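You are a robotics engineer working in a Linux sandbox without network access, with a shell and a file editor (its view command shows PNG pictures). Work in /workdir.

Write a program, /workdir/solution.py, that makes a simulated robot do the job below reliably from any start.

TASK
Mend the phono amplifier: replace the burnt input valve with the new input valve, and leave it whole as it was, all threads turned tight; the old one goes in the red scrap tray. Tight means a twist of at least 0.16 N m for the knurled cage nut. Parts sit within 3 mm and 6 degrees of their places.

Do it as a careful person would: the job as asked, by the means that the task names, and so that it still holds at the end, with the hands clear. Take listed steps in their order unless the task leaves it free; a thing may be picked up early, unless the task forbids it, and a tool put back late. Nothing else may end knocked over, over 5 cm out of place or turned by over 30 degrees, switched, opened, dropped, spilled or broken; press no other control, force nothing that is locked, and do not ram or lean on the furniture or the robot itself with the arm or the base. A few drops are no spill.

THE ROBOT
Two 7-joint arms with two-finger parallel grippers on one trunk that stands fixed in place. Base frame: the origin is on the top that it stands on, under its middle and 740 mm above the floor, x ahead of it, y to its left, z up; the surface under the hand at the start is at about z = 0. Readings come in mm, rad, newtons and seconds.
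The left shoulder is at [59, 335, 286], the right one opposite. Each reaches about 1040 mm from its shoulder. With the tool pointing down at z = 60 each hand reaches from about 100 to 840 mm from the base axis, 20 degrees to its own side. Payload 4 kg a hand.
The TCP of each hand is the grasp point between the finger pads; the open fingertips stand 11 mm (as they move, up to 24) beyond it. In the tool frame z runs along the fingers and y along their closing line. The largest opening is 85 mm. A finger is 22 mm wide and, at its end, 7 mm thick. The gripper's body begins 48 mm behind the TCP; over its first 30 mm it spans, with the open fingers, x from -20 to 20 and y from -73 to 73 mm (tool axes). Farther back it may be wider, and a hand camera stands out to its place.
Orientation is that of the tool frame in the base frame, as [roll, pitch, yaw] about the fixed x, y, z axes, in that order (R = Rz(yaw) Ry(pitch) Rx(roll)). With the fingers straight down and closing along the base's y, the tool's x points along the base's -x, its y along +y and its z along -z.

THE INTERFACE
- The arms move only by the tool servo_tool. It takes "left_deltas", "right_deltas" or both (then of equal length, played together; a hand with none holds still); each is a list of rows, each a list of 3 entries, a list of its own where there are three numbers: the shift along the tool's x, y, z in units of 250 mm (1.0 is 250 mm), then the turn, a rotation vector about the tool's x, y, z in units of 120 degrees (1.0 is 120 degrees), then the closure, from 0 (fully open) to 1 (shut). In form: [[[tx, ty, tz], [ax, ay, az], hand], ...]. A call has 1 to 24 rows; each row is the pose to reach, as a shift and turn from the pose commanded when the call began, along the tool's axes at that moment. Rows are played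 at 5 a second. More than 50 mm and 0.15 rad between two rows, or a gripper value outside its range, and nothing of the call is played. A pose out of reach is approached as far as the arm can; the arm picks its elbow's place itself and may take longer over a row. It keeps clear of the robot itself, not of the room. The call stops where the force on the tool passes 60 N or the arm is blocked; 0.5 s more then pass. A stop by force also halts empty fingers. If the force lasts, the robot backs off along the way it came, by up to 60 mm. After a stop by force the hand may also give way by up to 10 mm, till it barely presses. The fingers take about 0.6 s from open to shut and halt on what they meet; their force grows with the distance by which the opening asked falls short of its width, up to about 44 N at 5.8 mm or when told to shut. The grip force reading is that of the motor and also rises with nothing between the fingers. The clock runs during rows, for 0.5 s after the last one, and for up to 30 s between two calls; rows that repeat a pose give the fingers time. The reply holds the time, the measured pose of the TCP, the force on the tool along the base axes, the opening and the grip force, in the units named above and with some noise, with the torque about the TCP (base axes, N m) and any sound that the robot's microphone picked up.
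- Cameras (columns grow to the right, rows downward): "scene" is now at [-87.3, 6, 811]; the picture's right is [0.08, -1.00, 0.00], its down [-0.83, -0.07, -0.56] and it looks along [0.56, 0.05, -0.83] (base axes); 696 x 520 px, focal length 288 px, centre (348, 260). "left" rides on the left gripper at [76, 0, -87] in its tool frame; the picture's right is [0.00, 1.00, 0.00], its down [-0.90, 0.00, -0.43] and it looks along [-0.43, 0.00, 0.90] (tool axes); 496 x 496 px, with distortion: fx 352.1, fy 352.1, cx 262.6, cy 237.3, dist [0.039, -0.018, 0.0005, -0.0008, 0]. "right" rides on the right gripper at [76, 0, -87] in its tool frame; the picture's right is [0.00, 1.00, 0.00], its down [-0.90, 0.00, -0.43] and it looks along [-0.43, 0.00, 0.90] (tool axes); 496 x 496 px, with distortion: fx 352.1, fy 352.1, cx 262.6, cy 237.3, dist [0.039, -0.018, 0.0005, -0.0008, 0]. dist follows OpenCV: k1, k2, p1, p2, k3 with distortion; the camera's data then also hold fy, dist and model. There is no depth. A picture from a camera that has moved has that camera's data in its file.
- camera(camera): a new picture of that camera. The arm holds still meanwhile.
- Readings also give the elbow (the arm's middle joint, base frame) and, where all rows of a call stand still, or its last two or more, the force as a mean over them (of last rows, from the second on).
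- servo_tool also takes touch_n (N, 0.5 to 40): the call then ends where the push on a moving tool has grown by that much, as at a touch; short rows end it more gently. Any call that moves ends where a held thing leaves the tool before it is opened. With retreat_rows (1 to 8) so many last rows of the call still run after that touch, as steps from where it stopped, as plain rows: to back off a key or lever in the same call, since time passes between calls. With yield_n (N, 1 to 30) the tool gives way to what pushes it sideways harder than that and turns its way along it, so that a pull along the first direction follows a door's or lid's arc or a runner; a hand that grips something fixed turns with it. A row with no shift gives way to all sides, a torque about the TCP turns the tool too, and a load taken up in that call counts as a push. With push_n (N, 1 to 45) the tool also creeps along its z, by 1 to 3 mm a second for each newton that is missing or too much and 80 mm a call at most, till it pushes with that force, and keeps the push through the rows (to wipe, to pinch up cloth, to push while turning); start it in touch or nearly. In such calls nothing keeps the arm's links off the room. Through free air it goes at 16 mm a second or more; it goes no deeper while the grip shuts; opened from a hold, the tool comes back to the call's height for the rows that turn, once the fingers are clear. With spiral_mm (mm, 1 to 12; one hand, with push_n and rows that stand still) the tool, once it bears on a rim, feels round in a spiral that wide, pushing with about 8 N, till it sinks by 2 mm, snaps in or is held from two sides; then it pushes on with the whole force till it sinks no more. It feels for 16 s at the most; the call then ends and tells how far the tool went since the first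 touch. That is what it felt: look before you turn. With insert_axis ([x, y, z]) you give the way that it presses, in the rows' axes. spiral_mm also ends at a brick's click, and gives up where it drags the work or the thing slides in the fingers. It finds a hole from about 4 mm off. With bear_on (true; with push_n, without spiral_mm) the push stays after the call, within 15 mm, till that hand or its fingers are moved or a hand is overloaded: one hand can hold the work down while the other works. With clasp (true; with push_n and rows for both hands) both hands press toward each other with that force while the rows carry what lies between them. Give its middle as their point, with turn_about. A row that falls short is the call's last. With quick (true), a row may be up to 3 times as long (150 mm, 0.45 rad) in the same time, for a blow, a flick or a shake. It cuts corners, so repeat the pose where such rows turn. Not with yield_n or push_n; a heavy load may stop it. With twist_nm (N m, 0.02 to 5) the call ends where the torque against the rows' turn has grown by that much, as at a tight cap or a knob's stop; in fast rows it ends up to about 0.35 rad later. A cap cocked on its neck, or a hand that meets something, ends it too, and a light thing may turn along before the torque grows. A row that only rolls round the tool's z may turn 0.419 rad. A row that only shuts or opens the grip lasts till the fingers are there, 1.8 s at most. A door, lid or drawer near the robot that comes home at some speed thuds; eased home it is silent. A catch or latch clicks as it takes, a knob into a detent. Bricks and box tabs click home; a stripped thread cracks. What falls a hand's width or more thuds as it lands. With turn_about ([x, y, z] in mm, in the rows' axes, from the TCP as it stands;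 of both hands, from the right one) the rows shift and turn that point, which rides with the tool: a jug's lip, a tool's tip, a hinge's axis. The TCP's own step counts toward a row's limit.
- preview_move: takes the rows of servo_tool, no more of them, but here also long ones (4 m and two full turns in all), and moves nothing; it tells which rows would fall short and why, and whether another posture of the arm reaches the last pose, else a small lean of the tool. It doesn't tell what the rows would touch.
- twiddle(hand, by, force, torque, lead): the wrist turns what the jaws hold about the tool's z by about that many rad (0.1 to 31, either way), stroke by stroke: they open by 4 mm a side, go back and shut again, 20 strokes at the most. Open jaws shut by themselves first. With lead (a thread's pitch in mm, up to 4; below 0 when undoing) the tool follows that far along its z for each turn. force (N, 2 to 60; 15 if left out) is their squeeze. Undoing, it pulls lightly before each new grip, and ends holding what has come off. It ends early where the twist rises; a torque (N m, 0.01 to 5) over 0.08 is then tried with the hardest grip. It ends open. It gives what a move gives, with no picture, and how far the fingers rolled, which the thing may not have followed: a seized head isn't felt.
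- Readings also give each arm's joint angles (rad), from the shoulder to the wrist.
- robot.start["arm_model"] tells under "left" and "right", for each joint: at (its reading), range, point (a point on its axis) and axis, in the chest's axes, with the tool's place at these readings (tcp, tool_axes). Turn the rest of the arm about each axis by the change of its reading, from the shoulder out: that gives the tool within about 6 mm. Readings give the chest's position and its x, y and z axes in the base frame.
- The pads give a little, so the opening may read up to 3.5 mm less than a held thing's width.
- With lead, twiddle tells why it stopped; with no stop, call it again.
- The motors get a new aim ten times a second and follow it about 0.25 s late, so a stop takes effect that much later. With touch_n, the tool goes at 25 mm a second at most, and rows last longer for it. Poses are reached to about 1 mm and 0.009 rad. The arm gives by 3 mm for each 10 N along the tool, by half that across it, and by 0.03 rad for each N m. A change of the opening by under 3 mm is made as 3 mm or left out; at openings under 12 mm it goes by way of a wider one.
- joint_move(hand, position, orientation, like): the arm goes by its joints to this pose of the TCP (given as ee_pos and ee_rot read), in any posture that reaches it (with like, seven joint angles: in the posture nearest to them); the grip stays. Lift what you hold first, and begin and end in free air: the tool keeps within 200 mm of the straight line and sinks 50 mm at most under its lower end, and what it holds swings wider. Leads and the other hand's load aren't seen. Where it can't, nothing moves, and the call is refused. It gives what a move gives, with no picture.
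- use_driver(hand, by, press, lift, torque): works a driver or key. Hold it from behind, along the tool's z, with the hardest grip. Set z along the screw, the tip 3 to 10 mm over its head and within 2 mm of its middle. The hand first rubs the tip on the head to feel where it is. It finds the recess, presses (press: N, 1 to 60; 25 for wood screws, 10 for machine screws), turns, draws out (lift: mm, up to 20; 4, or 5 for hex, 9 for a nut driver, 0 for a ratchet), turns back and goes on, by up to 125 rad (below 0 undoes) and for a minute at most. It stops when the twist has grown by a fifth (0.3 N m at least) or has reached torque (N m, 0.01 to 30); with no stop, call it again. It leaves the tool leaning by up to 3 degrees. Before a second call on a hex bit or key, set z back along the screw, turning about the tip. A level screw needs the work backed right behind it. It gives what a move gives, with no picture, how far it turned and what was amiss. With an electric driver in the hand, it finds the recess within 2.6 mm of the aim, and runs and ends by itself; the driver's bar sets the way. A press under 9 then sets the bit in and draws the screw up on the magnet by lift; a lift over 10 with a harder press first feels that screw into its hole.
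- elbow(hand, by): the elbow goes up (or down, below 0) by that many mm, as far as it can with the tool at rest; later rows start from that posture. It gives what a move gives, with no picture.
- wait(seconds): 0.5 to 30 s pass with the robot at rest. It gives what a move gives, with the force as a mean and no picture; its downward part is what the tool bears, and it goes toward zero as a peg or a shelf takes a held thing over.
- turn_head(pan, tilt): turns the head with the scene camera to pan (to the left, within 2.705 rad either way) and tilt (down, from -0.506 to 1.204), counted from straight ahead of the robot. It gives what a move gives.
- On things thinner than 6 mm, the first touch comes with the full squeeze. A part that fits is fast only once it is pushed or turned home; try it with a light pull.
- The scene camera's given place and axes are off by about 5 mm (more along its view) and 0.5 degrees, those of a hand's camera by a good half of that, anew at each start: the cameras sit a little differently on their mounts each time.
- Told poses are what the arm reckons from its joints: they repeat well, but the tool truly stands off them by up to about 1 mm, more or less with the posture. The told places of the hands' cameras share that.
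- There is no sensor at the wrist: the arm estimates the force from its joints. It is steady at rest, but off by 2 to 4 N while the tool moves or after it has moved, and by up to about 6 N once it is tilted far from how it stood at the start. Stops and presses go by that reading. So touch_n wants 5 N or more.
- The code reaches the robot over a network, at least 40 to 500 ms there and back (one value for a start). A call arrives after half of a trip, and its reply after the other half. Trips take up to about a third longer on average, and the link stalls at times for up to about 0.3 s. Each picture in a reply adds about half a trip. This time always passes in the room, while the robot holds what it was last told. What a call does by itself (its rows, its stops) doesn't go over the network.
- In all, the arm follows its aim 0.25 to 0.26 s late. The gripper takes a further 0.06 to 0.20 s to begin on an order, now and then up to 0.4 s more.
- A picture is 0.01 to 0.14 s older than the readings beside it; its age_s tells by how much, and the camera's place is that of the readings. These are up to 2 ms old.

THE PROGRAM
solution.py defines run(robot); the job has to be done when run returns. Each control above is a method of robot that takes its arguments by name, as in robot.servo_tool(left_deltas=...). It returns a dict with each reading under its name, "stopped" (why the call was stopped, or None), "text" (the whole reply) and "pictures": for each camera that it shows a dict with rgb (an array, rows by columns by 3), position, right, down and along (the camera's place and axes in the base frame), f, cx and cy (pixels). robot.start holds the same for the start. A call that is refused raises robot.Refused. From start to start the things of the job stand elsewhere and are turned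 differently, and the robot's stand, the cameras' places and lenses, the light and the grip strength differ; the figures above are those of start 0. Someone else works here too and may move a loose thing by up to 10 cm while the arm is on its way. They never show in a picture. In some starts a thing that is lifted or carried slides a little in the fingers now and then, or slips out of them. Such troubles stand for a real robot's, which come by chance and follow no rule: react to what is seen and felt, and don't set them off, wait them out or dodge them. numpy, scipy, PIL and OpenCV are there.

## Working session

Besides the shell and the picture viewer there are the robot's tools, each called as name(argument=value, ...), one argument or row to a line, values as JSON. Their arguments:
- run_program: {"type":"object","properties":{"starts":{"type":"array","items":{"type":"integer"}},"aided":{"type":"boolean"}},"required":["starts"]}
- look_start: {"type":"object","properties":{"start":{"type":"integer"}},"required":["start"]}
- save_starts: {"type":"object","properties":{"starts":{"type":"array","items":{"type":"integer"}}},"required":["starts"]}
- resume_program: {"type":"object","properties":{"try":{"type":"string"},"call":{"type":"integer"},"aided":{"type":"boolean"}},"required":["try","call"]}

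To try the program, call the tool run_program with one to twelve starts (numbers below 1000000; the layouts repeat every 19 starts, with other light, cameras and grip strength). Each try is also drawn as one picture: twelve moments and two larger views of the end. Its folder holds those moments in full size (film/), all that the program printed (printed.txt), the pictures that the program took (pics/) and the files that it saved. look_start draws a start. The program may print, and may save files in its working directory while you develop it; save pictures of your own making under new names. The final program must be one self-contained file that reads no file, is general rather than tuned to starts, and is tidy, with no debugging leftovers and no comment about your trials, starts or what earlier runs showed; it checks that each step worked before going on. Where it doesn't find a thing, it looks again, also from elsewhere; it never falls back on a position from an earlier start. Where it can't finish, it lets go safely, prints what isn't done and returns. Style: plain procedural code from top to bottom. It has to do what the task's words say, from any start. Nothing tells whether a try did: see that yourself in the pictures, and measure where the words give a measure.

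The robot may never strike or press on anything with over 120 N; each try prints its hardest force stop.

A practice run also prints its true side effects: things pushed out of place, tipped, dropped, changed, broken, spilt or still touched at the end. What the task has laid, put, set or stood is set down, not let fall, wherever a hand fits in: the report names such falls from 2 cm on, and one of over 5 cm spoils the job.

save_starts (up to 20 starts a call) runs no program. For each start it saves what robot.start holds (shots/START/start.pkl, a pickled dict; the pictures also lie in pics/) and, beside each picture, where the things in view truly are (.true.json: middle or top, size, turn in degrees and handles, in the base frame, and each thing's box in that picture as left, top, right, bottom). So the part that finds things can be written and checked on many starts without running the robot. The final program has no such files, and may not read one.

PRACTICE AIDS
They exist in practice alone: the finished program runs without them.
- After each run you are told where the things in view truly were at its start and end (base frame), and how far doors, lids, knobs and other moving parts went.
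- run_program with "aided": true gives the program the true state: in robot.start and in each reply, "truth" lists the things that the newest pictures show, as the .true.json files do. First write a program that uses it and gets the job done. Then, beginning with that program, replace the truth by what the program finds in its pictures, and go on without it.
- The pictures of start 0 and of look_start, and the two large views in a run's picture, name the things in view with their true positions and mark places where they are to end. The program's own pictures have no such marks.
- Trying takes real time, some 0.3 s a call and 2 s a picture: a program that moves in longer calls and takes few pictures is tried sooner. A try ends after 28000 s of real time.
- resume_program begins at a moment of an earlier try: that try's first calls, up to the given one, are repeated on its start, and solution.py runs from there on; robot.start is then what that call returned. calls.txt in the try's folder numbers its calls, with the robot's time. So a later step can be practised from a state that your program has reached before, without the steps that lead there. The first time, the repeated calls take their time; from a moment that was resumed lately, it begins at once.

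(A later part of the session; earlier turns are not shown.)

run_program(
  starts=[38,41,42,47,48,55,44,49],
  aided=true,
)

```text
start 38: the program ran to its end; ended at 1013 s after 520 calls; force stops 0; side effects: none; picture: runs/027_start38/film.png
truly, at the start (base frame, mm): phono amplifier chassis middle [448.0, -60.0, 74.0], turned 63.0 degrees; valve retainer bar middle [468.0, -70.0, 119.0], turned 63.0 degrees; valve cage middle [468.0, -70.0, 93.0], turned 63.0 degrees; output valve middle [468.0, -70.0, 87.0], turned 63.0 degrees; output valve middle [491.0, -26.0, 87.0], turned 63.0 degrees; new input valve middle [574.0, 61.0, 21.0], turned 63.0 degrees; valve shield middle [445.0, -115.0, 85.0], turned 63.0 degrees; knurled cage nut middle [427.0, -148.0, 134.0], turned 63.0 degrees; knurled cage nut middle [508.0, 8.0, 134.0], turned 63.0 degrees; burnt input valve middle [445.0, -115.0, 81.0], turned 63.0 degrees; red scrap tray top [606.0, 166.0, 15.0], turned 44.0 degrees; phono amplifier leaflet middle [296.0, 240.0, 133.0], turned 44.0 degrees; beige work board middle [429.0, -25.0, 10.0], turned 44.0 degrees
truly, at the end (base frame, mm): phono amplifier chassis middle [448.0, -60.0, 74.0], turned 63.0 degrees; valve cage middle [467.0, -70.0, 93.0], turned 63.0 degrees; output valve middle [468.0, -70.0, 87.0], turned 63.0 degrees; output valve middle [491.0, -26.0, 87.0], turned 63.0 degrees; new input valve middle [574.0, 61.0, 21.0], turned 63.0 degrees; valve shield middle [445.0, -115.0, 85.0], turned 63.0 degrees; knurled cage nut middle [501.0, 103.0, 17.0], turned -85.0 degrees; knurled cage nut middle [508.0, 8.0, 134.0], turned 63.0 degrees; red scrap tray top [606.0, 166.0, 15.0], turned 44.0 degrees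; postal scale middle [113.0, 792.0, 139.0], turned 135.0 degrees; cd mailer middle [14.0, 580.0, 138.0], turned 135.0 degrees

start 41: the program ran to its end; ended at 951 s after 550 calls; force stops 0; side effects: none; picture: runs/027_start41/film.png
truly, at the start (base frame, mm): phono amplifier chassis middle [526.0, 35.0, 74.0], turned 89.0 degrees; valve retainer bar middle [548.0, 35.0, 119.0], turned 89.0 degrees; valve cage middle [548.0, 35.0, 93.0], turned 89.0 degrees; output valve middle [548.0, 35.0, 87.0], turned 89.0 degrees; output valve middle [549.0, 85.0, 87.0], turned 89.0 degrees; new input valve middle [570.0, 198.0, 21.0], turned -60.0 degrees; valve shield middle [547.0, -15.0, 85.0], turned 89.0 degrees; knurled cage nut middle [546.0, -53.0, 134.0], turned 89.0 degrees; knurled cage nut middle [549.0, 123.0, 134.0], turned 89.0 degrees; red scrap tray top [515.0, 346.0, 15.0], turned 90.0 degrees; phono amplifier leaflet middle [219.0, -6.0, 133.0], turned 88.0 degrees; scrap tray middle [515.0, 346.0, 25.0], turned 90.0 degrees; beige work board middle [530.0, 86.0, 10.0], turned 90.0 degrees
truly, at the end (base frame, mm): phono amplifier chassis middle [526.0, 35.0, 74.0], turned 89.0 degrees; valve cage middle [548.0, 35.0, 93.0], turned 89.0 degrees; output valve middle [548.0, 35.0, 87.0], turned 89.0 degrees; output valve middle [549.0, 85.0, 87.0], turned 89.0 degrees; new input valve middle [570.0, 198.0, 21.0], turned -60.0 degrees; valve shield middle [547.0, -15.0, 85.0], turned 89.0 degrees; knurled cage nut middle [432.0, -194.0, 17.0], turned -124.0 degrees; knurled cage nut middle [549.0, 123.0, 134.0], turned 89.0 degrees; red scrap tray top [515.0, 346.0, 15.0], turned 90.0 degrees; synth lead middle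 [279.0, 625.0, 3.0]; synth lead middle [279.0, 543.0, 3.0]; synth lead plug middle [387.0, 564.0, 7.0], turned 90.0 degrees; synth lead plug middle [387.0, 646.0, 7.0], turned 90.0 degrees; band t-shirt middle [252.0, -407.0, 39.0], its own corners (two of the hem, then the upper outer ends) [[189.0, -433.0, 1.0], [239.0, -386.0, 1.0], [351.0, -423.0, 1.0], [272.0, -448.0, 1.0]], the middle of its top edge [270.0, -427.0, 73.0], 15% lying open; synth lead plug middle [433.0, 608.0, 7.0], turned 90.0 degrees; synth lead plug middle [433.0, 526.0, 7.0], turned 90.0 degrees

start 42: the program ran to its end; ended at 1586 s after 833 calls; force stops 0; side effects: none; picture: runs/027_start42/film.png
truly, at the start (base frame, mm): phono amplifier chassis middle [458.0, -110.0, 74.0], turned 165.0 degrees; valve retainer bar middle [464.0, -89.0, 119.0], turned 165.0 degrees; valve cage middle [464.0, -89.0, 93.0], turned 165.0 degrees; output valve middle [464.0, -89.0, 87.0], turned 165.0 degrees; output valve middle [416.0, -77.0, 87.0], turned 165.0 degrees; new input valve middle [544.0, 15.0, 21.0], turned 42.0 degrees; valve shield middle [512.0, -102.0, 85.0], turned 165.0 degrees; knurled cage nut middle [549.0, -111.0, 134.0], turned 165.0 degrees; knurled cage nut middle [379.0, -67.0, 134.0], turned 165.0 degrees; red scrap tray top [220.0, 158.0, 15.0], turned 134.0 degrees; beige work board middle [413.0, -17.0, 10.0], turned 134.0 degrees; phono amplifier leaflet middle [186.0, -207.0, 133.0], turned 131.0 degrees; scrap tray middle [220.0, 158.0, 25.0], turned 134.0 degrees; band t-shirt middle [537.0, -534.0, 39.0], its own corners (two of the hem, then the upper outer ends) [[511.0, -597.0, 1.0], [513.0, -528.0, 1.0], [618.0, -475.0, 1.0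], [580.0, -549.0, 1.0]], the middle of its top edge [564.0, -535.0, 73.0], 15% lying open
truly, at the end (base frame, mm): phono amplifier chassis middle [458.0, -111.0, 74.0], turned 166.0 degrees; valve cage middle [464.0, -90.0, 94.0], turned 166.0 degrees; new input valve middle [545.0, 15.0, 21.0], turned 42.0 degrees; knurled cage nut middle [532.0, -83.0, 134.0], turned -171.0 degrees; knurled cage nut middle [263.0, -24.0, 17.0], turned 97.0 degrees; red scrap tray top [220.0, 158.0, 15.0], turned 135.0 degrees; band t-shirt middle [537.0, -534.0, 39.0], its own corners (two of the hem, then the upper outer ends) [[511.0, -597.0, 1.0], [513.0, -528.0, 1.0], [618.0, -475.0, 1.0], [580.0, -549.0, 1.0]], the middle of its top edge [564.0, -535.0, 73.0], 15% lying open

start 47: the program ran to its end; ended at 1015 s after 517 calls; force stops 0; side effects: none; picture: runs/027_start47/film.png
truly, at the start (base frame, mm): phono amplifier chassis middle [565.0, 1.0, 74.0], turned 73.0 degrees; valve retainer bar middle [587.0, -6.0, 119.0], turned 73.0 degrees; valve cage middle [587.0, -6.0, 93.0], turned 73.0 degrees; output valve middle [586.0, -6.0, 87.0], turned 73.0 degrees; output valve middle [601.0, 42.0, 87.0], turned 73.0 degrees; new input valve middle [597.0, 330.0, 21.0], turned 88.0 degrees; valve shield middle [572.0, -54.0, 85.0], turned 73.0 degrees; knurled cage nut middle [561.0, -90.0, 134.0], turned 73.0 degrees; knurled cage nut middle [612.0, 78.0, 134.0], turned 73.0 degrees; red scrap tray top [499.0, 320.0, 15.0], turned 92.0 degrees; scrap tray middle [499.0, 320.0, 25.0], turned 92.0 degrees; beige work board middle [521.0, 60.0, 10.0], turned 92.0 degrees; phono amplifier leaflet middle [203.0, -10.0, 133.0], turned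 90.0 degrees
truly, at the end (base frame, mm): phono amplifier chassis middle [565.0, 1.0, 74.0], turned 73.0 degrees; valve cage middle [586.0, -6.0, 94.0], turned 73.0 degrees; output valve middle [586.0, -6.0, 87.0], turned 73.0 degrees; output valve middle [601.0, 42.0, 87.0], turned 73.0 degrees; new input valve middle [597.0, 330.0, 21.0], turned 88.0 degrees; valve shield middle [572.0, -54.0, 85.0], turned 73.0 degrees; knurled cage nut middle [569.0, -178.0, 17.0], turned -52.0 degrees; knurled cage nut middle [526.0, 91.0, 99.0], turned -121.0 degrees; red scrap tray top [499.0, 320.0, 15.0], turned 92.0 degrees; synth lead middle [279.0, 625.0, 3.0]; synth lead middle [279.0, 543.0, 3.0]; synth lead plug middle [387.0, 564.0, 7.0], turned 90.0 degrees; band t-shirt middle [252.0, -407.0, 39.0], its own corners (two of the hem, then the upper outer ends) [[189.0, -433.0, 1.0], [240.0, -386.0, 1.0], [351.0, -423.0, 1.0], [272.0, -448.0, 1.0]], the middle of its top edge [270.0, -427.0, 73.0], 15% lying open; synth lead plug middle [387.0, 646.0, 7.0], turned 90.0 degrees; synth lead plug middle [433.0, 608.0, 7.0], turned 90.0 degrees; synth lead plug middle [433.0, 526.0, 7.0], turned 90.0 degrees

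start 48: the program ran to its end; ended at 1375 s after 774 calls; force stops 0; side effects: none; picture: runs/027_start48/film.png
truly, at the start (base frame, mm): phono amplifier chassis middle [424.0, -26.0, 74.0], turned 156.0 degrees; valve retainer bar middle [433.0, -6.0, 119.0], turned 156.0 degrees; valve cage middle [433.0, -6.0, 93.0], turned 156.0 degrees; output valve middle [432.0, -6.0, 87.0], turned 156.0 degrees; output valve middle [387.0, 15.0, 87.0], turned 156.0 degrees; new input valve middle [356.0, 216.0, 21.0], turned 156.0 degrees; valve shield middle [478.0, -26.0, 85.0], turned 156.0 degrees; knurled cage nut middle [513.0, -41.0, 134.0], turned 156.0 degrees; knurled cage nut middle [352.0, 30.0, 134.0], turned 156.0 degrees; red scrap tray top [164.0, 179.0, 15.0], turned 136.0 degrees; phono amplifier leaflet middle [224.0, -252.0, 133.0], turned 135.0 degrees; beige work board middle [363.0, 10.0, 10.0], turned 136.0 degrees; scrap tray middle [164.0, 179.0, 25.0], turned 136.0 degrees
truly, at the end (base frame, mm): phono amplifier chassis middle [423.0, -26.0, 74.0], turned 157.0 degrees; valve retainer bar middle [432.0, -6.0, 119.0], turned 157.0 degrees; valve cage middle [432.0, -6.0, 94.0], turned 157.0 degrees; new input valve middle [356.0, 216.0, 21.0], turned 156.0 degrees; knurled cage nut middle [518.0, -33.0, 138.0], turned -105.0 degrees; knurled cage nut middle [248.0, 3.0, 17.0], turned 119.0 degrees; red scrap tray top [165.0, 179.0, 15.0], turned 136.0 degrees; band t-shirt middle [537.0, -534.0, 39.0], its own corners (two of the hem, then the upper outer ends) [[511.0, -597.0, 1.0], [513.0, -528.0, 1.0], [618.0, -475.0, 1.0], [580.0, -549.0, 1.0]], the middle of its top edge [564.0, -535.0, 73.0], 15%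 lying open

start 55: the program ran to its end; ended at 1907 s after 933 calls; force stops 0; side effects: none; picture: runs/027_start55/film.png
truly, at the start (base frame, mm): phono amplifier chassis middle [461.0, -64.0, 74.0], turned 55.0 degrees; valve retainer bar middle [479.0, -76.0, 119.0], turned 55.0 degrees; valve cage middle [479.0, -76.0, 93.0], turned 55.0 degrees; output valve middle [479.0, -76.0, 87.0], turned 55.0 degrees; output valve middle [507.0, -35.0, 87.0], turned 55.0 degrees; new input valve middle [629.0, 89.0, 21.0], turned 89.0 degrees; valve shield middle [451.0, -117.0, 85.0], turned 55.0 degrees; knurled cage nut middle [429.0, -148.0, 134.0], turned 55.0 degrees; knurled cage nut middle [529.0, -4.0, 134.0], turned 55.0 degrees; red scrap tray top [596.0, 172.0, 15.0], turned 47.0 degrees; phono amplifier leaflet middle [229.0, 243.0, 133.0], turned 42.0 degrees; beige work board middle [429.0, -27.0, 10.0], turned 47.0 degrees
truly, at the end (base frame, mm): phono amplifier chassis middle [461.0, -64.0, 74.0], turned 55.0 degrees; valve cage middle [479.0, -76.0, 94.0], turned 55.0 degrees; output valve middle [479.0, -76.0, 87.0], turned 55.0 degrees; output valve middle [507.0, -35.0, 87.0], turned 55.0 degrees; new input valve middle [629.0, 89.0, 21.0], turned 89.0 degrees; valve shield middle [450.0, -117.0, 85.0], turned 55.0 degrees; knurled cage nut middle [464.0, -27.0, 59.0], turned -66.0 degrees; knurled cage nut middle [513.0, 142.0, 22.0], turned 99.0 degrees; red scrap tray top [596.0, 172.0, 15.0], turned 47.0 degrees; postal scale middle [113.0, 792.0, 139.0], turned 135.0 degrees; cd mailer middle [14.0, 580.0, 138.0], turned 135.0 degrees

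start 44: the program ran to its end; ended at 990 s after 573 calls; force stops 0; side effects: none; picture: runs/027_start44/film.png
truly, at the start (base frame, mm): phono amplifier chassis middle [451.0, -46.0, 74.0], turned 45.0 degrees; valve retainer bar middle [466.0, -61.0, 119.0], turned 45.0 degrees; valve cage middle [466.0, -61.0, 93.0], turned 45.0 degrees; output valve middle [466.0, -61.0, 87.0], turned 45.0 degrees; output valve middle [502.0, -26.0, 87.0], turned 45.0 degrees; new input valve middle [660.0, 135.0, 21.0], turned 64.0 degrees; valve shield middle [431.0, -96.0, 85.0], turned 45.0 degrees; knurled cage nut middle [403.0, -123.0, 134.0], turned 45.0 degrees; knurled cage nut middle [529.0, 0.0, 134.0], turned 45.0 degrees; burnt input valve middle [431.0, -96.0, 81.0], turned 45.0 degrees; red scrap tray top [600.0, 191.0, 15.0], turned 45.0 degrees; phono amplifier leaflet middle [228.0, 215.0, 133.0], turned 45.0 degrees; beige work board middle [428.0, -5.0, 10.0], turned 45.0 degrees; scrap tray middle [600.0, 191.0, 25.0], turned 45.0 degrees
truly, at the end (base frame, mm): phono amplifier chassis middle [451.0, -46.0, 74.0], turned 45.0 degrees; valve cage middle [466.0, -61.0, 93.0], turned 45.0 degrees; new input valve middle [660.0, 135.0, 21.0], turned 64.0 degrees; valve shield middle [431.0, -96.0, 85.0], turned 45.0 degrees; knurled cage nut middle [403.0, -123.0, 134.0], turned 45.0 degrees; knurled cage nut middle [506.0, 115.0, 17.0], turned -143.0 degrees; red scrap tray top [600.0, 191.0, 15.0], turned 45.0 degrees; postal scale middle [113.0, 792.0, 139.0], turned 135.0 degrees; cd mailer middle [14.0, 580.0, 138.0], turned 135.0 degrees

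start 49: the program ran to its end; ended at 1321 s after 704 calls; force stops 0; side effects: ph nut0 on the floor; picture: runs/027_start49/film.png
truly, at the start (base frame, mm): phono amplifier chassis middle [510.0, 11.0, 74.0], turned 103.0 degrees; valve retainer bar middle [532.0, 16.0, 119.0], turned 103.0 degrees; valve cage middle [532.0, 16.0, 93.0], turned 103.0 degrees; output valve middle [532.0, 16.0, 87.0], turned 103.0 degrees; output valve middle [520.0, 65.0, 87.0], turned 103.0 degrees; new input valve middle [673.0, 278.0, 21.0], turned 125.0 degrees; valve shield middle [543.0, -32.0, 85.0], turned 103.0 degrees; knurled cage nut middle [552.0, -69.0, 134.0], turned 103.0 degrees; knurled cage nut middle [511.0, 102.0, 134.0], turned 103.0 degrees; red scrap tray top [501.0, 294.0, 15.0], turned 90.0 degrees; scrap tray middle [501.0, 294.0, 25.0], turned 90.0 degrees; phono amplifier leaflet middle [197.0, 5.0, 133.0], turned 90.0 degrees; beige work board middle [515.0, 34.0, 10.0], turned 90.0 degrees; band t-shirt middle [252.0, -407.0, 39.0], its own corners (two of the hem, then the upper outer ends) [[189.0, -433.0, 1.0], [240.0, -386.0, 1.0], [351.0, -423.0, 1.0], [272.0, -448.0, 1.0]], the middle of its top edge [270.0, -427.0, 73.0], 15% lying open; synth lead plug middle [433.0, 526.0, 7.0], turned 90.0 degrees
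truly, at the end (base frame, mm): phono amplifier chassis middle [510.0, 11.0, 74.0], turned 103.0 degrees; valve retainer bar middle [532.0, 16.0, 119.0], turned 103.0 degrees; valve cage middle [532.0, 16.0, 93.0], turned 103.0 degrees; output valve middle [532.0, 16.0, 87.0], turned 103.0 degrees; output valve middle [520.0, 65.0, 87.0], turned 103.0 degrees; new input valve middle [673.0, 278.0, 21.0], turned 125.0 degrees; valve shield middle [543.0, -33.0, 85.0], turned 103.0 degrees; knurled cage nut middle [511.0, 102.0, 134.0], turned 103.0 degrees; red scrap tray top [502.0, 294.0, 15.0], turned 90.0 degrees; synth lead middle [279.0, 625.0, 3.0]; synth lead middle [279.0, 543.0, 3.0]; synth lead plug middle [387.0, 564.0, 7.0], turned 90.0 degrees; synth lead plug middle [387.0, 646.0, 7.0], turned 90.0 degrees; band t-shirt middle [252.0, -407.0, 39.0], its own corners (two of the hem, then the upper outer ends) [[189.0, -433.0, 1.0], [240.0, -386.0, 1.0], [351.0, -423.0, 1.0], [272.0, -448.0, 1.0]], the middle of its top edge [270.0, -427.0, 73.0], 15% lying open; synth lead plug middle [433.0, 608.0, 7.0], turned 90.0 degrees; synth lead plug middle [433.0, 526.0, 7.0], turned 90.0 degrees
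```

```bash
cd /workdir; grep -h "@@\|Traceback\|Error" runs/027_*/log.txt | sed 's/\.0//g; s/, /,/g' | cut -c1-220 | head -150
```

```text
@@ drop first nut f0.26 [([-146,-58,17],[-134,46],180),([81,-31,134],[90,0],0)]
@@ trouble the first nut can't be stood up
@@ trouble the first nut can't be stood up
@@ trouble the first nut can't be stood up
@@ result False attempts 3 t693 [([501,102,42],179),([508,8,134],0)] None
@@ drop first nut f0.68 [([-257,68,17],[-208,82],0),([37,-20,134],[88,-0],0)]
@@ result True attempts 0 t67 [([417,-213,17],0),([549,123,134],0)] [416.2,-212.9,23.1][90,0,-0]
@@ drop first nut f04 [([-189,35,17],[-139,50],180),([37,-20,134],[88,-0],0)]
@@ trouble the first nut can't be stood up
@@ trouble the first nut can't be stood up
@@ trouble the first nut can't be stood up
@@ result False attempts 3 t541 [([431,-195,42],180),([549,123,134],0)] None
@@ drop first nut f00 [([-132,-38,134],[-64,-23],180),([-12,60,134],[89,0],0)]
@@ trouble not seen
@@ trouble not seen
@@ trouble not seen
@@ result False attempts 3 t416 [([533,-83,134],180),([379,-67,134],0)] None
@@ drop second nut f0.12 [([-131,-38,134],[-61,-27],180),([72,90,17],[179,-13],180)]
@@ result True attempts 0 t208 [([262,-18,17],0)] [262.1,-17.5,23.2][104.5,-0,-0]
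@@ drop second nut f0.88 [([27,89,17],[137,4],180)]
@@ trouble the second nut didn't come down on its place
@@ result True attempts 1 t253 [([253,29,17],0)] [254.2,29.1,23.2][104.5,-0,-0]
@@ drop second nut f00 [([59,17,17],[127,-73],0)]
@@ result True attempts 0 t83 [([273,-13,17],0)] [273.9,-13.1,23.3][-105.5,0,0]
@@ drop second nut f0.46 [([35,61,17],[130,-23],0)]
@@ result True attempts 0 t118 [([532,-83,134],180),([263,-24,17],0)] [263.2,-23.7,23.2][-75.5,0,0]
@@ drop second nut f0.37 [([-103,-66,134],[-89,-0],0),([105,-30,17],[118,39],0)]
@@ result True attempts 0 t106 [([403,-123,134],0),([507,116,17],0)] [506.7,116.5,23.1][-164.5,0,0]
@@ drop second nut f00 [([-103,-66,134],[-89,-1],0),([141,28,17],[153,98],0)]
@@ result True attempts 0 t58 [([403,-123,134],0),([507,116,17],0)] [507.1,116,23.2][-164.5,0,0]
@@ drop second nut f0.59 [([-103,-66,134],[-89,-0],0),([129,-28,17],[143,41],180)]
@@ trouble the second nut can't be stood up
@@ result True attempts 1 t331 [([403,-123,134],0),([454,145,17],0)] [454.8,145,23.1][75.5,0,-0]
@@ drop second nut f0.43 [([-103,-65,134],[-89,1],0),([138,-35,17],[152,34],0)]
@@ result True attempts 0 t66 [([403,-123,134],0),([507,114,17],0)] [507.1,114.6,23.2][45.5,-0,-0]
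@@ drop second nut f0.79 [([-103,-65,134],[-90,1],0),([130,-0,17],[142,69],0)]
@@ result True attempts 0 t65 [([403,-123,134],0),([506,115,17],0)] [506.8,115.1,23.2][-14.5,-0,-0]
@@ drop second nut f0.55 [([-150,-35,134],[-88,1],0),([32,-5,99],[75,87],0)]
@@ trouble not seen
@@ trouble not seen
@@ trouble not seen
@@ result False attempts 3 t224 [([561,-90,134],0),([526,91,99],0)] None
@@ drop first nut f0.67 [([-210,-54,17],[-139,-38],0),([34,-5,99],[76,86],0)]
@@ result True attempts 0 t67 [([571,-180,17],0),([526,91,99],0)] [570.3,-180.7,23.2][91.6,0,-0]
@@ drop first nut f0.16 [([-195,-11,17],[-138,9],0),([32,-6,99],[76,86],0)]
@@ result True attempts 0 t83 [([488,-221,17],0),([526,91,99],0)] [487.1,-222.4,23.2][-148.4,0,0]
@@ drop first nut f0.76 [([-221,-41,17],[-153,-28],0),([32,-6,99],[76,86],0)]
@@ result True attempts 0 t63 [([570,-179,17],0),([526,91,99],0)] [569.4,-180.4,23.2][121.6,0,-0]
@@ drop first nut f0.51 [([-204,-55,17],[-132,-36],0),([32,-6,99],[76,86],0)]
@@ result True attempts 0 t84 [([569,-178,17],0),([526,91,99],0)] [568.6,-178.7,23.1][-148.4,0,0]
@@ drop first nut f00 [([-142,-75,138],[-88,-8],48),([22,-6,134],[89,1],0)]
@@ trouble not seen
@@ trouble not seen
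@@ trouble not seen
@@ result False attempts 3 t312 [([518,-33,138],48),([352,30,134],0)] None
@@ drop second nut f0.71 [([-138,-77,138],[-89,-8],47),([46,43,17],[126,42],0)]
@@ result True attempts 0 t92 [([517,-33,138],47),([390,-191,17],0)] [389.8,-190.1,23.1][-43.5,-0,0]
@@ drop second nut f0.16 [([-146,-77,138],[-90,-9],46),([106,38,17],[185,12],180)]
@@ trouble the second nut can't be stood up
@@ trouble the second nut can't be stood up
@@ trouble the second nut can't be stood up
@@ result False attempts 3 t524 [([518,-33,138],45),([248,5,42],180)] None
@@ drop first nut f0.88 [([-257,-122,17],[-258,-45],180),([69,4,134],[89,-0],0)]
@@ result True attempts 0 t229 [([463,180,17],0),([511,102,134],0)] [462.2,179,23.3][59.7,-0,-0]
@@ drop first nut f0.24 [([-72,-54,134],[-62,-24],0),([68,4,134],[88,-0],0)]
@@ result True attempts 0 t57 [([626,33,17],0),([511,102,134],0)] [626,31.6,23.3][179.6,0,0]
@@ drop first nut f0.72 [([63,-98,17],[59,-98],180),([69,4,134],[89,-0],0)]
@@ result True attempts 0 t269 [([464,180,17],0),([511,102,134],0)] [463.1,179.5,23.3][59.6,-0,-0]
@@ drop first nut f0.47 [([-19,-122,17],[-26,-101],0),([69,4,134],[89,0],0)]
@@ result True attempts 0 t71 [([627,53,17],0),([511,102,134],0)] [626.8,52.4,23.3][59.7,0,-0]
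@@ drop first nut f0.27 [([-1019,-437,-734],[-1072,-175],2),([69,4,134],[89,0],0)]
@@ trouble not seen
@@ trouble not seen
@@ trouble not seen
@@ result False attempts 3 t254 [([946,-989,-734],0),([511,102,134],0)] None
@@ drop first nut f00 [([-52,-89,134],[-53,-10],180),([87,-57,134],[89,0],0)]
@@ trouble the first nut has left the fingers
@@ result True attempts 1 t300 [([487,120,17],0),([529,-4,134],0)] [486.4,118.2,23.1][76.7,0,-0]
@@ trouble the first nut has left the fingers
@@ drop first nut f08 [([-56,-79,134],[-56,-0],20),([87,-57,134],[89,0],0)]
@@ trouble the fingers didn't get round the first nut
@@ trouble the fingers didn't get round the first nut
@@ result True attempts 2 t233 [([492,106,17],0),([529,-4,134],0)] [492.6,105.2,23.4][-43.5,-0,-0]
@@ drop first nut f0.57 [([25,-26,59],[32,40],180)]
@@ trouble no hand can get at the first nut
@@ trouble no hand can get at the first nut
@@ trouble no hand can get at the first nut
@@ result False attempts 3 t132 [([464,-28,59],180),([529,-4,134],0)] [464.4,-28.9,64.1][-32.8,-0,-0]
@@ drop second nut f0.22 [([29,-25,59],[33,41],180),([112,12,17],[120,65],0)]
@@ result True attempts 0 t89 [([464,-27,59],180),([484,114,17],0)] [482.8,112.5,23.2][76.5,0,-0]
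@@ drop second nut f02 [([26,-25,59],[33,40],180),([182,56,22],[200,96],90)]
@@ trouble not seen
@@ trouble not seen
@@ trouble not seen
@@ result False attempts 3 t522 [([464,-27,59],180),([513,142,22],90)] None
```

```bash
cd /workdir/dev; wc -l p*.py hooks.py; cat p5_job.py
```

```text
  218 p1_motion.py
  261 p2_vision.py
  142 p3_models.py
  598 p4_world.py
  427 p5_job.py
   20 pic.py
   50 plan.py
   60 hooks.py
 1776 total
def descend(hand, goal, beyond=0.0):
    """Goes down to a pose, slowly at the end, until it touches; returns how far above the pose it ended."""
    a, b = ends_of(hand, goal)
    over, near, under = (b + [0, 0, dz, 0, 0, 0] for dz in (a[2] - b[2], min(9.0, a[2] - b[2]), -beyond))
    follow(hand, between(a, over, 5) + between(over, near, 20) + between(near, under, 1.6), touch_n=6)
    return tool(hand)[2, 3] - goal[2, 3]


def ease_off_ledge(name, hand, goal):
    """With a finger on the board's edge, rolls a part that lies beside it away; returns the pose reached."""
    side = np.sign(ground_under(apply(goal, (0, -22, 0))) - ground_under(apply(goal, (0, 22, 0))))
    shift(hand, (0, 0, 2))
    set_jaws(hand, WIDTH[kind_of(name)] + 3)
    for step in (2, 5, 8, 11):
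        move(hand, raised(goal @ frame(y=side * step), BOARD_TOP), 2)
        if descend(hand, goal @ frame(y=side * step)) < 3:
            break
    return goal @ frame(y=side * step)


def grasp(name, hand, grip):
    """Takes hold of a part where it is seen to be; returns the grip that came of it."""
    take_over(hand)
    state["asked"][hand], _ = opening_for(name, state["poses"][name] @ grip, obstacles((name,)))
    planned = state["poses"][name]
    travel(hand, planned @ grip @ frame(z=-HOVER))
    spot_part([look(hand)], name)
    pose = state["poses"][name]
    if gap(pose, planned)[0] > 12 or gap(pose, planned)[1] > 0.3:
        raise Trouble(f"the {name} has moved")
    goal = pose @ grip
    a, over = ends_of(hand, goal @ frame(z=10 - HOVER))
    follow(hand, between(a, over, 20) + between(over, np.append(goal[:3, 3], over[3:]), 20), touch_n=9)
    if 4 < tool(hand)[2, 3] - goal[2, 3] < 12 and grounds_near(goal[:3, 3], 22) == {0, BOARD_TOP}:
        goal = ease_off_ledge(name, hand, goal)
    if name not in state["seated"] and in_sight(name, tool(hand)):
        spot_part([look(hand)], name)
    in_hand = inverse(tool(hand)) @ (pose if tilt_of(pose) else state["poses"][name])
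    if gap(tool(hand), goal)[0] > 4 or gap(state["poses"][name], pose)[0] > (12 if tilt_of(pose) else 5):
        raise Trouble(f"the fingers didn't get round the {name}")
    set_jaws(hand, 0)
    if not is_holding(hand, name):
        lose(name, state["poses"][name], "isn't between the fingers")
    return inverse(frame(in_hand[0, 3], 0, in_hand[2, 3]) @ frame(*-inverse(grip)[:3, 3]) @ inverse(grip))


def stroke(hand, turn, **options):
    """Grips the nut, turns it (anticlockwise above 0), lets go and turns back, following the thread."""
    count = int(abs(turn) / 0.41) + 1
    rolls = [frame(yaw=-turn * i / count) for i in range(count + 1)]
    shut, opened = WIDTH["nut"] - 6.5, WIDTH["nut"] + 9
    steps = rolls + [rolls[-1]] + rolls[-2::-1] + [frame(z=-turn * PITCH / (2 * np.pi))]
    return play(hand, steps, [shut] * (count + 1) + [opened] * (count + 2), **options)


def nut_grip(name, hand, roll):
    """The grip on a seated nut that leaves the wrist at this angle."""
    heading = bearing_of(hand, seat(name) @ FLIP) + np.pi + roll
    return frame(z=GRIP_HEIGHT["nut"], yaw=heading - unframe(seat(name))[3]) @ FLIP


def amp_hand(name):
    """The hand that reaches a part's seat best."""
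    return max(state["hands"], key=lambda hand: 0.3 * (hand == state["hand"]) + max(
        reach_merit(hand, seat(name) @ grip) for grip in top_grips(kind_of(name))))


def unscrew(name, hand):
    """Turns the gripped nut until it comes off its thread, and draws it gently off the stud."""
    while state["turns"][name] > 2.9 * STROKE:
        state["turns"][name] -= STROKE
        if stroke(hand, STROKE)["stopped"]:
            raise Trouble(f"the {name} doesn't turn")
    if state["turns"][name]:
        state["turns"][name] = 0.0
        if not any("come off" in call("twiddle", hand=hand, by=-20, lead=-PITCH, force=30)["text"] for _ in range(2)):
            raise Trouble(f"the {name} doesn't come off")
        state["asked"][hand] = 0
    if shift(hand, (0, 0, 7), 1.5, touch_n=10)["stopped"] and is_holding(hand, name):
        state["turns"][name] = STROKE
        raise Trouble(f"the {name} is still on its thread")


def pick(name, choice):
    """Takes a part up with the chosen hand and grip, the first bit slowly."""
    if choice is None:
        raise Trouble(f"no hand can get at the {name}")
    hand, grip = choice[0], grasp(name, *choice)
    if name in state["seated"] and kind_of(name) == "nut":
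        unscrew(name, hand)
    a, b = ends_of(hand, raised(tool(hand), 15 if name in state["seated"] and kind_of(name) != "nut" else 5))
    if name not in state["seated"]:
        note_bare(name)
    state["held"] = {"name": name, "grip": grip}
    state["seated"].discard(name)
    state["poses"].pop(name)
    state["spots"].pop(name, None)
    follow(hand, between(a, b, 2.5) + between(b, b + [0, 0, 20, 0, 0, 0], 10))
    check_load()


def pick_from_above(name, onward=lambda hand, grip: 1.0):
    if name in state["seated"] and kind_of(name) == "nut":
        pick(name, (amp_hand(name), nut_grip(name, amp_hand(name), -STROKE / 2)))
    else:
        pick(name, choose_grip(name, top_grips(kind_of(name)), onward))


def straight_grips(kind):
    """Grips on a lying part that leave the camera a steep view of it."""
    return [side_grip(kind, heading, lean) for heading in (np.pi, 0) for lean in (0, 0.3, 0.55)]


def slanted_grips(kind, tilt):
    """Grips on a fallen part that still lean little enough when it is a quarter turn nearer to upright."""
    if tilt == UPSIDE_DOWN:
        return [side_grip(kind, heading, 0.9, tilt) for heading in np.arange(12) * np.pi / 6]
    return [side_grip(kind, np.pi, lean) for lean in (0.8, 0.9)]


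def grip_on_fallen(name, tilt):
    """A grip that can stand a part up or, where there is no room for that, one that can bring it into the open."""
    kind = kind_of(name)
    choice = choose_grip(name, slanted_grips(kind, tilt), least_room=3) if tilt else None
    if kind != "nut":
        return choice or choose_grip(name, straight_grips(kind), lambda _, grip: max(-grip[2, 0], 0.3) - abs(grip[2, 2]) / 2)
    for lean, offset, room in ((0, 0, 2), (0, 6, 1), (0.3, 7, -1)):
        choice = choice or choose_grip(name, [side_grip(kind, heading, side * lean, tilt, side * offset) for side in (-1, 1)
                                              for heading in np.arange(24) * np.pi / 12], least_room=room)
    return choice


def release(pose):
    """Lets go of the held part, notes where it is left and backs the hand off."""
    hand, name = state["hand"], state["held"]["name"]
    set_jaws(hand, opening_for(name, tool(hand), obstacles())[0])
    state["held"], state["poses"][name] = None, pose
    move(hand, tool(hand) @ frame(z=-HOVER), 15)


def set_down(pose, leeway=4.0):
    """Carries the held part to a pose on a level surface and leaves it there."""
    hand, held = state["hand"], state["held"]
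    travel(hand, raised(pose @ held["grip"], 25))
    view = check_load()
    if ground_under(pose[:3, 3]) == TRAY_FLOOR and measure([view], "tray", state["poses"]["tray"])[1] < 0.4:
        raise Trouble("the tray isn't where it was")
    short = descend(hand, pose @ held["grip"], 8)
    check_grip()
    if short > leeway:
        state["shunned"].append(pose)
        raise Trouble(f"the {held['name']} didn't come down on its place")
    shift(hand, (0, 0, 1.0))
    release(pose)


def fetches_after(name, tilt):
    """Lists of (hand, grip) pairs to take the held part up again from a tilt, the best list first."""
    kind, grip = kind_of(name), state["held"]["grip"]
    if tilt:
        return [[(hand, other) for hand in state["hands"]]
                for other in (slanted_grips(kind, tilt)[0], side_grip(kind, np.pi, 0, tilt))]
    if kind == "valve" or (kind in ROUND and grip[2, 2] > -0.98):
        return [[(amp_hand(name), other) for other in top_grips(kind)[::6]]]
    return [[(state["hand"], grip)]]


def put_aside():
    """Puts the held part on the board, as nearly upright as its grip allows, where it can be taken again."""
    hand, name, grip = state["hand"], state["held"]["name"], state["held"]["grip"]
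    kind = kind_of(name)
    if grip[2, 2] < -0.45:
        set_places_aside()
    for tilt in TILTS[kind]:
        rest = resting(kind, tilt) @ frame(yaw=-np.arctan2(-grip[1, 2], -grip[0, 2]) if tilt else 0)
        settle = inverse(rest) @ resting(kind, tilt_of(rest))
        for fetches in fetches_after(name, tilt_of(rest)):
            pose = choose_spot(name, hand, grip, rest, [(other, settle @ next_grip) for other, next_grip in fetches])
            if pose is not None:
                set_down(pose)
                state["poses"][name] = pose @ settle
                spot_part([look(hand)], name)
                return
    raise Trouble(f"there is no room for the {name}")


def stand_up(name):
    """Sees to it that a part stands, ready to be taken from above."""
    kind = kind_of(name)
    for _ in range(6):
        if state["held"]:
            put_aside()
        tilt = tilt_of(state["poses"][name])
        if not tilt and (kind != "nut" or name in state["seated"] or choose_grip(name, top_grips(kind), least_room=0)):
            return
        pick(name, grip_on_fallen(name, tilt))
    raise Trouble(f"the {name} can't be stood up")


def remove(name):
    """Takes a part off the amplifier, or from where it fell, and stands it on a place of its own."""
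    stand_up(name)
    if name in state["seated"] or name not in state["spots"]:
        pick_from_above(name)
        stand_up(name)


def clear_off(name):
    """Takes a nut off the cage; one that has fallen farther is left until the covers are off and there is room."""
    if state["held"] or (name in state["poses"] and state["poses"][name][2, 3] > seat("cage")[2, 3]):
        remove(name)


def in_tray(name):
    return name in state["poses"] and ground_under(apply(state["poses"][name], (0, 0, -26))) == TRAY_FLOOR


def scrap(name):
    """Lays a valve in the tray, leaning as far as the grip allows so that it settles on its side."""
    if in_tray(name):
        return
    if not state["held"]:
        pick(name, choose_grip(name, (straight_grips if tilt_of(state["poses"][name]) else top_grips)("valve")))
    hand, grip, options = state["hand"], state["held"]["grip"], []
    for yaw in np.arange(0, 2 * np.pi, np.pi / 12):
        for lean, height in ((np.pi / 2, 10.3), (0.75, 4.1), (0.55, 3.1)):
            for spin in np.arctan2(grip[0, 1], grip[1, 1]) + np.array([0, np.pi]):
                level = at_height(state["poses"]["tray"], TRAY_FLOOR) @ frame(yaw=yaw)
                pose = level @ frame(-26, 0, height, pitch=lean) @ frame(z=HEIGHT["valve"], yaw=spin)
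                if (pose @ grip)[2, 2] < -0.6 and reach_merit(hand, pose @ grip) > 0:
                    options.append((reach_merit(hand, pose @ grip) + lean + 0.2 * abs(np.cos(yaw)), (pose, level)))
    choice = best_option(options, lambda o: (clearance(apply(o[0] @ grip, hand_points(36)), obstacles()) - 3) / 8)
    if choice is None:
        raise Trouble("the tray is out of reach")
    set_down(choice[0], 9.0)
    state["poses"][name] = choice[1] @ frame(yaw=np.pi) @ resting("valve", LYING)
    spot_part(view_of(at_height(choice[1], TRAY_FLOOR)[:3, 3], 190), name, 40.0)
    if not in_tray(name):
        raise Trouble(f"the {name} isn't in the tray")


def seatings(name, hand, grip):
    """(merit, turn) for the ways in which a part so held goes on its seat; best is the way it sat."""
    kind = kind_of(name)
    headings = [place_of(nut_grip(name, hand, STROKE / 2))[3]] if kind == "nut" else [0, np.pi]
    turns = [wrap(heading - place_of(grip)[3]) for heading in headings]
    turns = [turn if kind in ROUND else np.pi * round(turn / np.pi) for turn in turns]
    return [(reach_merit(hand, seat(name) @ frame(yaw=turn) @ grip)
             * (1 if abs(turn) < 0.1 or kind in ("nut", "valve") else 0.05), turn) for turn in turns]


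def line_up(name, heights):
    """Brings the held part over its seat, looking at both from each height; returns the tool's pose for the seat."""
    hand, held = state["hand"], state["held"]
    turn = frame(yaw=max(seatings(name, hand, held["grip"]))[1])
    travel(hand, raised(seat(name) @ turn @ held["grip"], heights[0]))
    for height in heights:
        if height != heights[0] and descend(hand, raised(seat(name) @ turn @ held["grip"], height)) > 3:
            raise Trouble(f"the {name} met something on the way to its seat")
        view = check_load()
        if not track_amp([view], 1.5) and height == heights[0]:
            raise Trouble("the amplifier isn't where it was")
        if kind_of(name) == "valve" and height == heights[0]:
            pose, quality = measure([view], "socket", state["poses"]["amp"], 1.5)
            if quality < CLEAR:
                raise Trouble("the socket isn't free")
            place_amp(pose)
    return seat(name) @ turn @ held["grip"]


def push_until_snap(hand, home, forces):
    """Pushes straight down, harder each time, toward the height at which the work would be home."""
    for force in forces:
        if not state["snapped"]:
            a, b = ends_of(hand, at_height(tool(hand), home - 0.3 * force - 2))
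            push = force - max(reading(hand, "force")[2] - 3, 0)
            follow(hand, between(a, b, 1.2), touch_n=float(np.clip(push, 8, 40)))


def plug_in(name, goal):
    """Pushes the held valve into its socket, trying a little to each side if its pins bear on the rim."""
    hand = state["hand"]
    for x, y in ((0, 0), (-1.5, 0), (1.5, 0), (0, -1.2), (0, 1.2)):
        if x or y:
            shift(hand, (0, 0, 16), 5)
            descend(hand, goal @ frame(x, y))
        push_until_snap(hand, goal[2, 3], (20, 32, 44)[:1 + state["attempt"]])
        if state["snapped"]:
            return
    raise Trouble(f"the {name} doesn't snap in")


def press_down(name):
    """Presses a part home with the fingertips, as it would slide between the pads."""
    hand, top = state["hand"], tool(state["hand"]).copy()
    top[:3, 3] = seat(name)[:3, 3] - tip_reach(10) * top[:3, 2]
    set_jaws(hand, 10)
    descend(hand, top, 3)
    for force in (20, 32, 45):
        if not state["snapped"]:
            play(hand, [EYE] * 7, push_n=force)
    move(hand, raised(top, 40), 10)
    set_jaws(hand, WIDTH[kind_of(name)] + 16)


def screw_on(name):
    """Starts the held nut on its stud, runs it down and turns it tight."""
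    hand = state["hand"]
    stroke(hand, -STROKE, push_n=6)
    state["held"], state["turns"][name] = None, STROKE
    state["seated"].add(name)
    track_amp([look(hand)], 1.5)
    move(hand, raised(seat(name) @ nut_grip(name, hand, STROKE / 2), (THREAD - STROKE) * PITCH / (2 * np.pi)))
    while state["turns"][name] < THREAD - 2 * STROKE:
        if stroke(hand, -STROKE, twist_nm=0.3)["stopped"]:
            break
        state["turns"][name] += STROKE
    for _ in range(5):
        text = call("twiddle", hand=hand, by=20, lead=PITCH, force=15, torque=0.24)["text"]
        if "rose to the torque" in text:
            state["asked"][hand] = WIDTH["nut"] + 12
            move(hand, raised(tool(hand), HOVER), 15)
            return
    raise Trouble(f"the {name} doesn't get tight")


def refit(name):
    kind = kind_of(name)
    if not state["held"] or state["held"]["grip"][2, 2] > -0.9 or state["attempt"] % 2 == 0:
        stand_up(name)
        pick_from_above(name, lambda hand, grip: max(seatings(name, hand, grip))[0])
    hand = state["hand"]
    goal = line_up(name, APPROACH[kind])
    state["snapped"] = False
    short = descend(hand, goal, 3)
    for width in (2.5, 4):
        if short > FIRST_TOUCH[kind]:
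            play(hand, [EYE] * 2, push_n=8, spiral_mm=width)
            short = tool(hand)[2, 3] - goal[2, 3]
    check_grip()
    if short > FIRST_TOUCH[kind] + 2:
        raise Trouble(f"the {name} doesn't go down on its seat")
    if kind == "valve":
        plug_in(name, goal)
    if kind == "nut":
        screw_on(name)
    else:
        state["seated"].add(name)
        release(seat(name))
    if kind == "shield" and not state["snapped"]:
        press_down(name)
        if not state["snapped"]:
            raise Trouble(f"the {name} doesn't snap on")
    spot_part([look(hand)], name)
    height = state["poses"][name][2, 3] - seat(name)[2, 3]
    if height > 2.5 or (kind in ("cage", "bar") and state["attempt"] < 2 and (height + short) / 2 > 0.9):
        raise Trouble(f"the {name} sits too high")


def get_bearings():
    """Finds the board, the amplifier and the tray, and sets both hands' cameras by the amplifier."""
    overview(*((0.0, 1.0), (0.3, 0.9), (-0.3, 0.9), (0.0, 0.8))[state["attempt"] % 4])
    distance = {hand: gap(frame(*SHOULDER[hand]), state["poses"]["tray"])[0] for hand in HANDS}
    for hand in sorted(HANDS, key=lambda hand: -abs(distance[hand] - 520)):
        if hand not in state["hands"]:
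            calibrate(hand)
    if not state["hands"]:
        raise Trouble("no hand can get at the amplifier")


def recover(name):
    """Gets the working hand clear and has a fresh look at the bench."""
    hand = state["hand"]
    if not state["held"]:
        set_jaws(hand, min(max(reading(hand, "width") + 10 * (reading(hand, "gripper_force") > 8), 15), FULL_WIDTH))
    if tool(hand)[2, 3] < 200:
        shift(hand, (0, 0, 40), 8)
    if state["held"]:
        check_load()
    if name not in state["lost"]:
        survey()


def let_go():
    """Leaves whatever is still held on the bench and takes both hands out of the way."""
    def lower_and_open():
        descend(state["hand"], at_height(tool(state["hand"]), 30))
        release(held_pose())

    for action in (put_aside, put_aside, lower_and_open, lambda: retire("left"), lambda: retire("right")):
        try:
            if state["held"] or action not in (put_aside, lower_and_open):
                action()
        except (Trouble, state["robot"].Refused) as trouble:
            print(trouble)


def run(robot):
    state.clear()
    state.update({"robot": robot, "reading": {}, "tool": {}, "asked": {hand: FULL_WIDTH for hand in HANDS},
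                  "mount": {camera: EYE for camera in HANDS + ("scene",)}, "board tint": {}, "skins": {},
                  "hands": [], "hand": "left", "held": None, "snapped": False, "attempt": 0,
                  "surroundings": [box(EYE, (-900, 1200), (-900, 900), (0, 300))],
                  "poses": {}, "spots": {}, "shunned": [], "lost": {"new valve": None},
                  "seated": set(SEATS) - {"new valve"}, "turns": {"first nut": THREAD, "second nut": THREAD}})
    note_readings(robot.start)
    nuts, covers = ["first nut", "second nut"], ["cage", "bar", "shield"]
    steps = ([("find", None, "amplifier"), ("stand up", stand_up, "new valve")]
             + [("undo", clear_off, name) for name in nuts] + [("put aside", remove, name) for name in covers + nuts]
             + [("scrap", scrap, "burnt valve")] + [("fit", refit, name) for name in ["new valve"] + (nuts + covers)[::-1]])
    while steps and state["attempt"] < 8:
        _, action, name = steps[0]
        try:
            if action is None:
                get_bearings()
            else:
                if state["attempt"]:
                    recover(name)
                if not locate(name) and action is not clear_off:
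                    raise Trouble(f"the {name} isn't to be seen")
                action(name)
            steps, state["attempt"] = steps[1:], 0
        except (Trouble, robot.Refused) as trouble:
            print(f"Trying again: {trouble}")
            state["attempt"] += 1
    let_go()
    print("Not done: " + ", ".join(f"{verb} the {name}" for verb, _, name in steps) if steps else "The job is done.")
```

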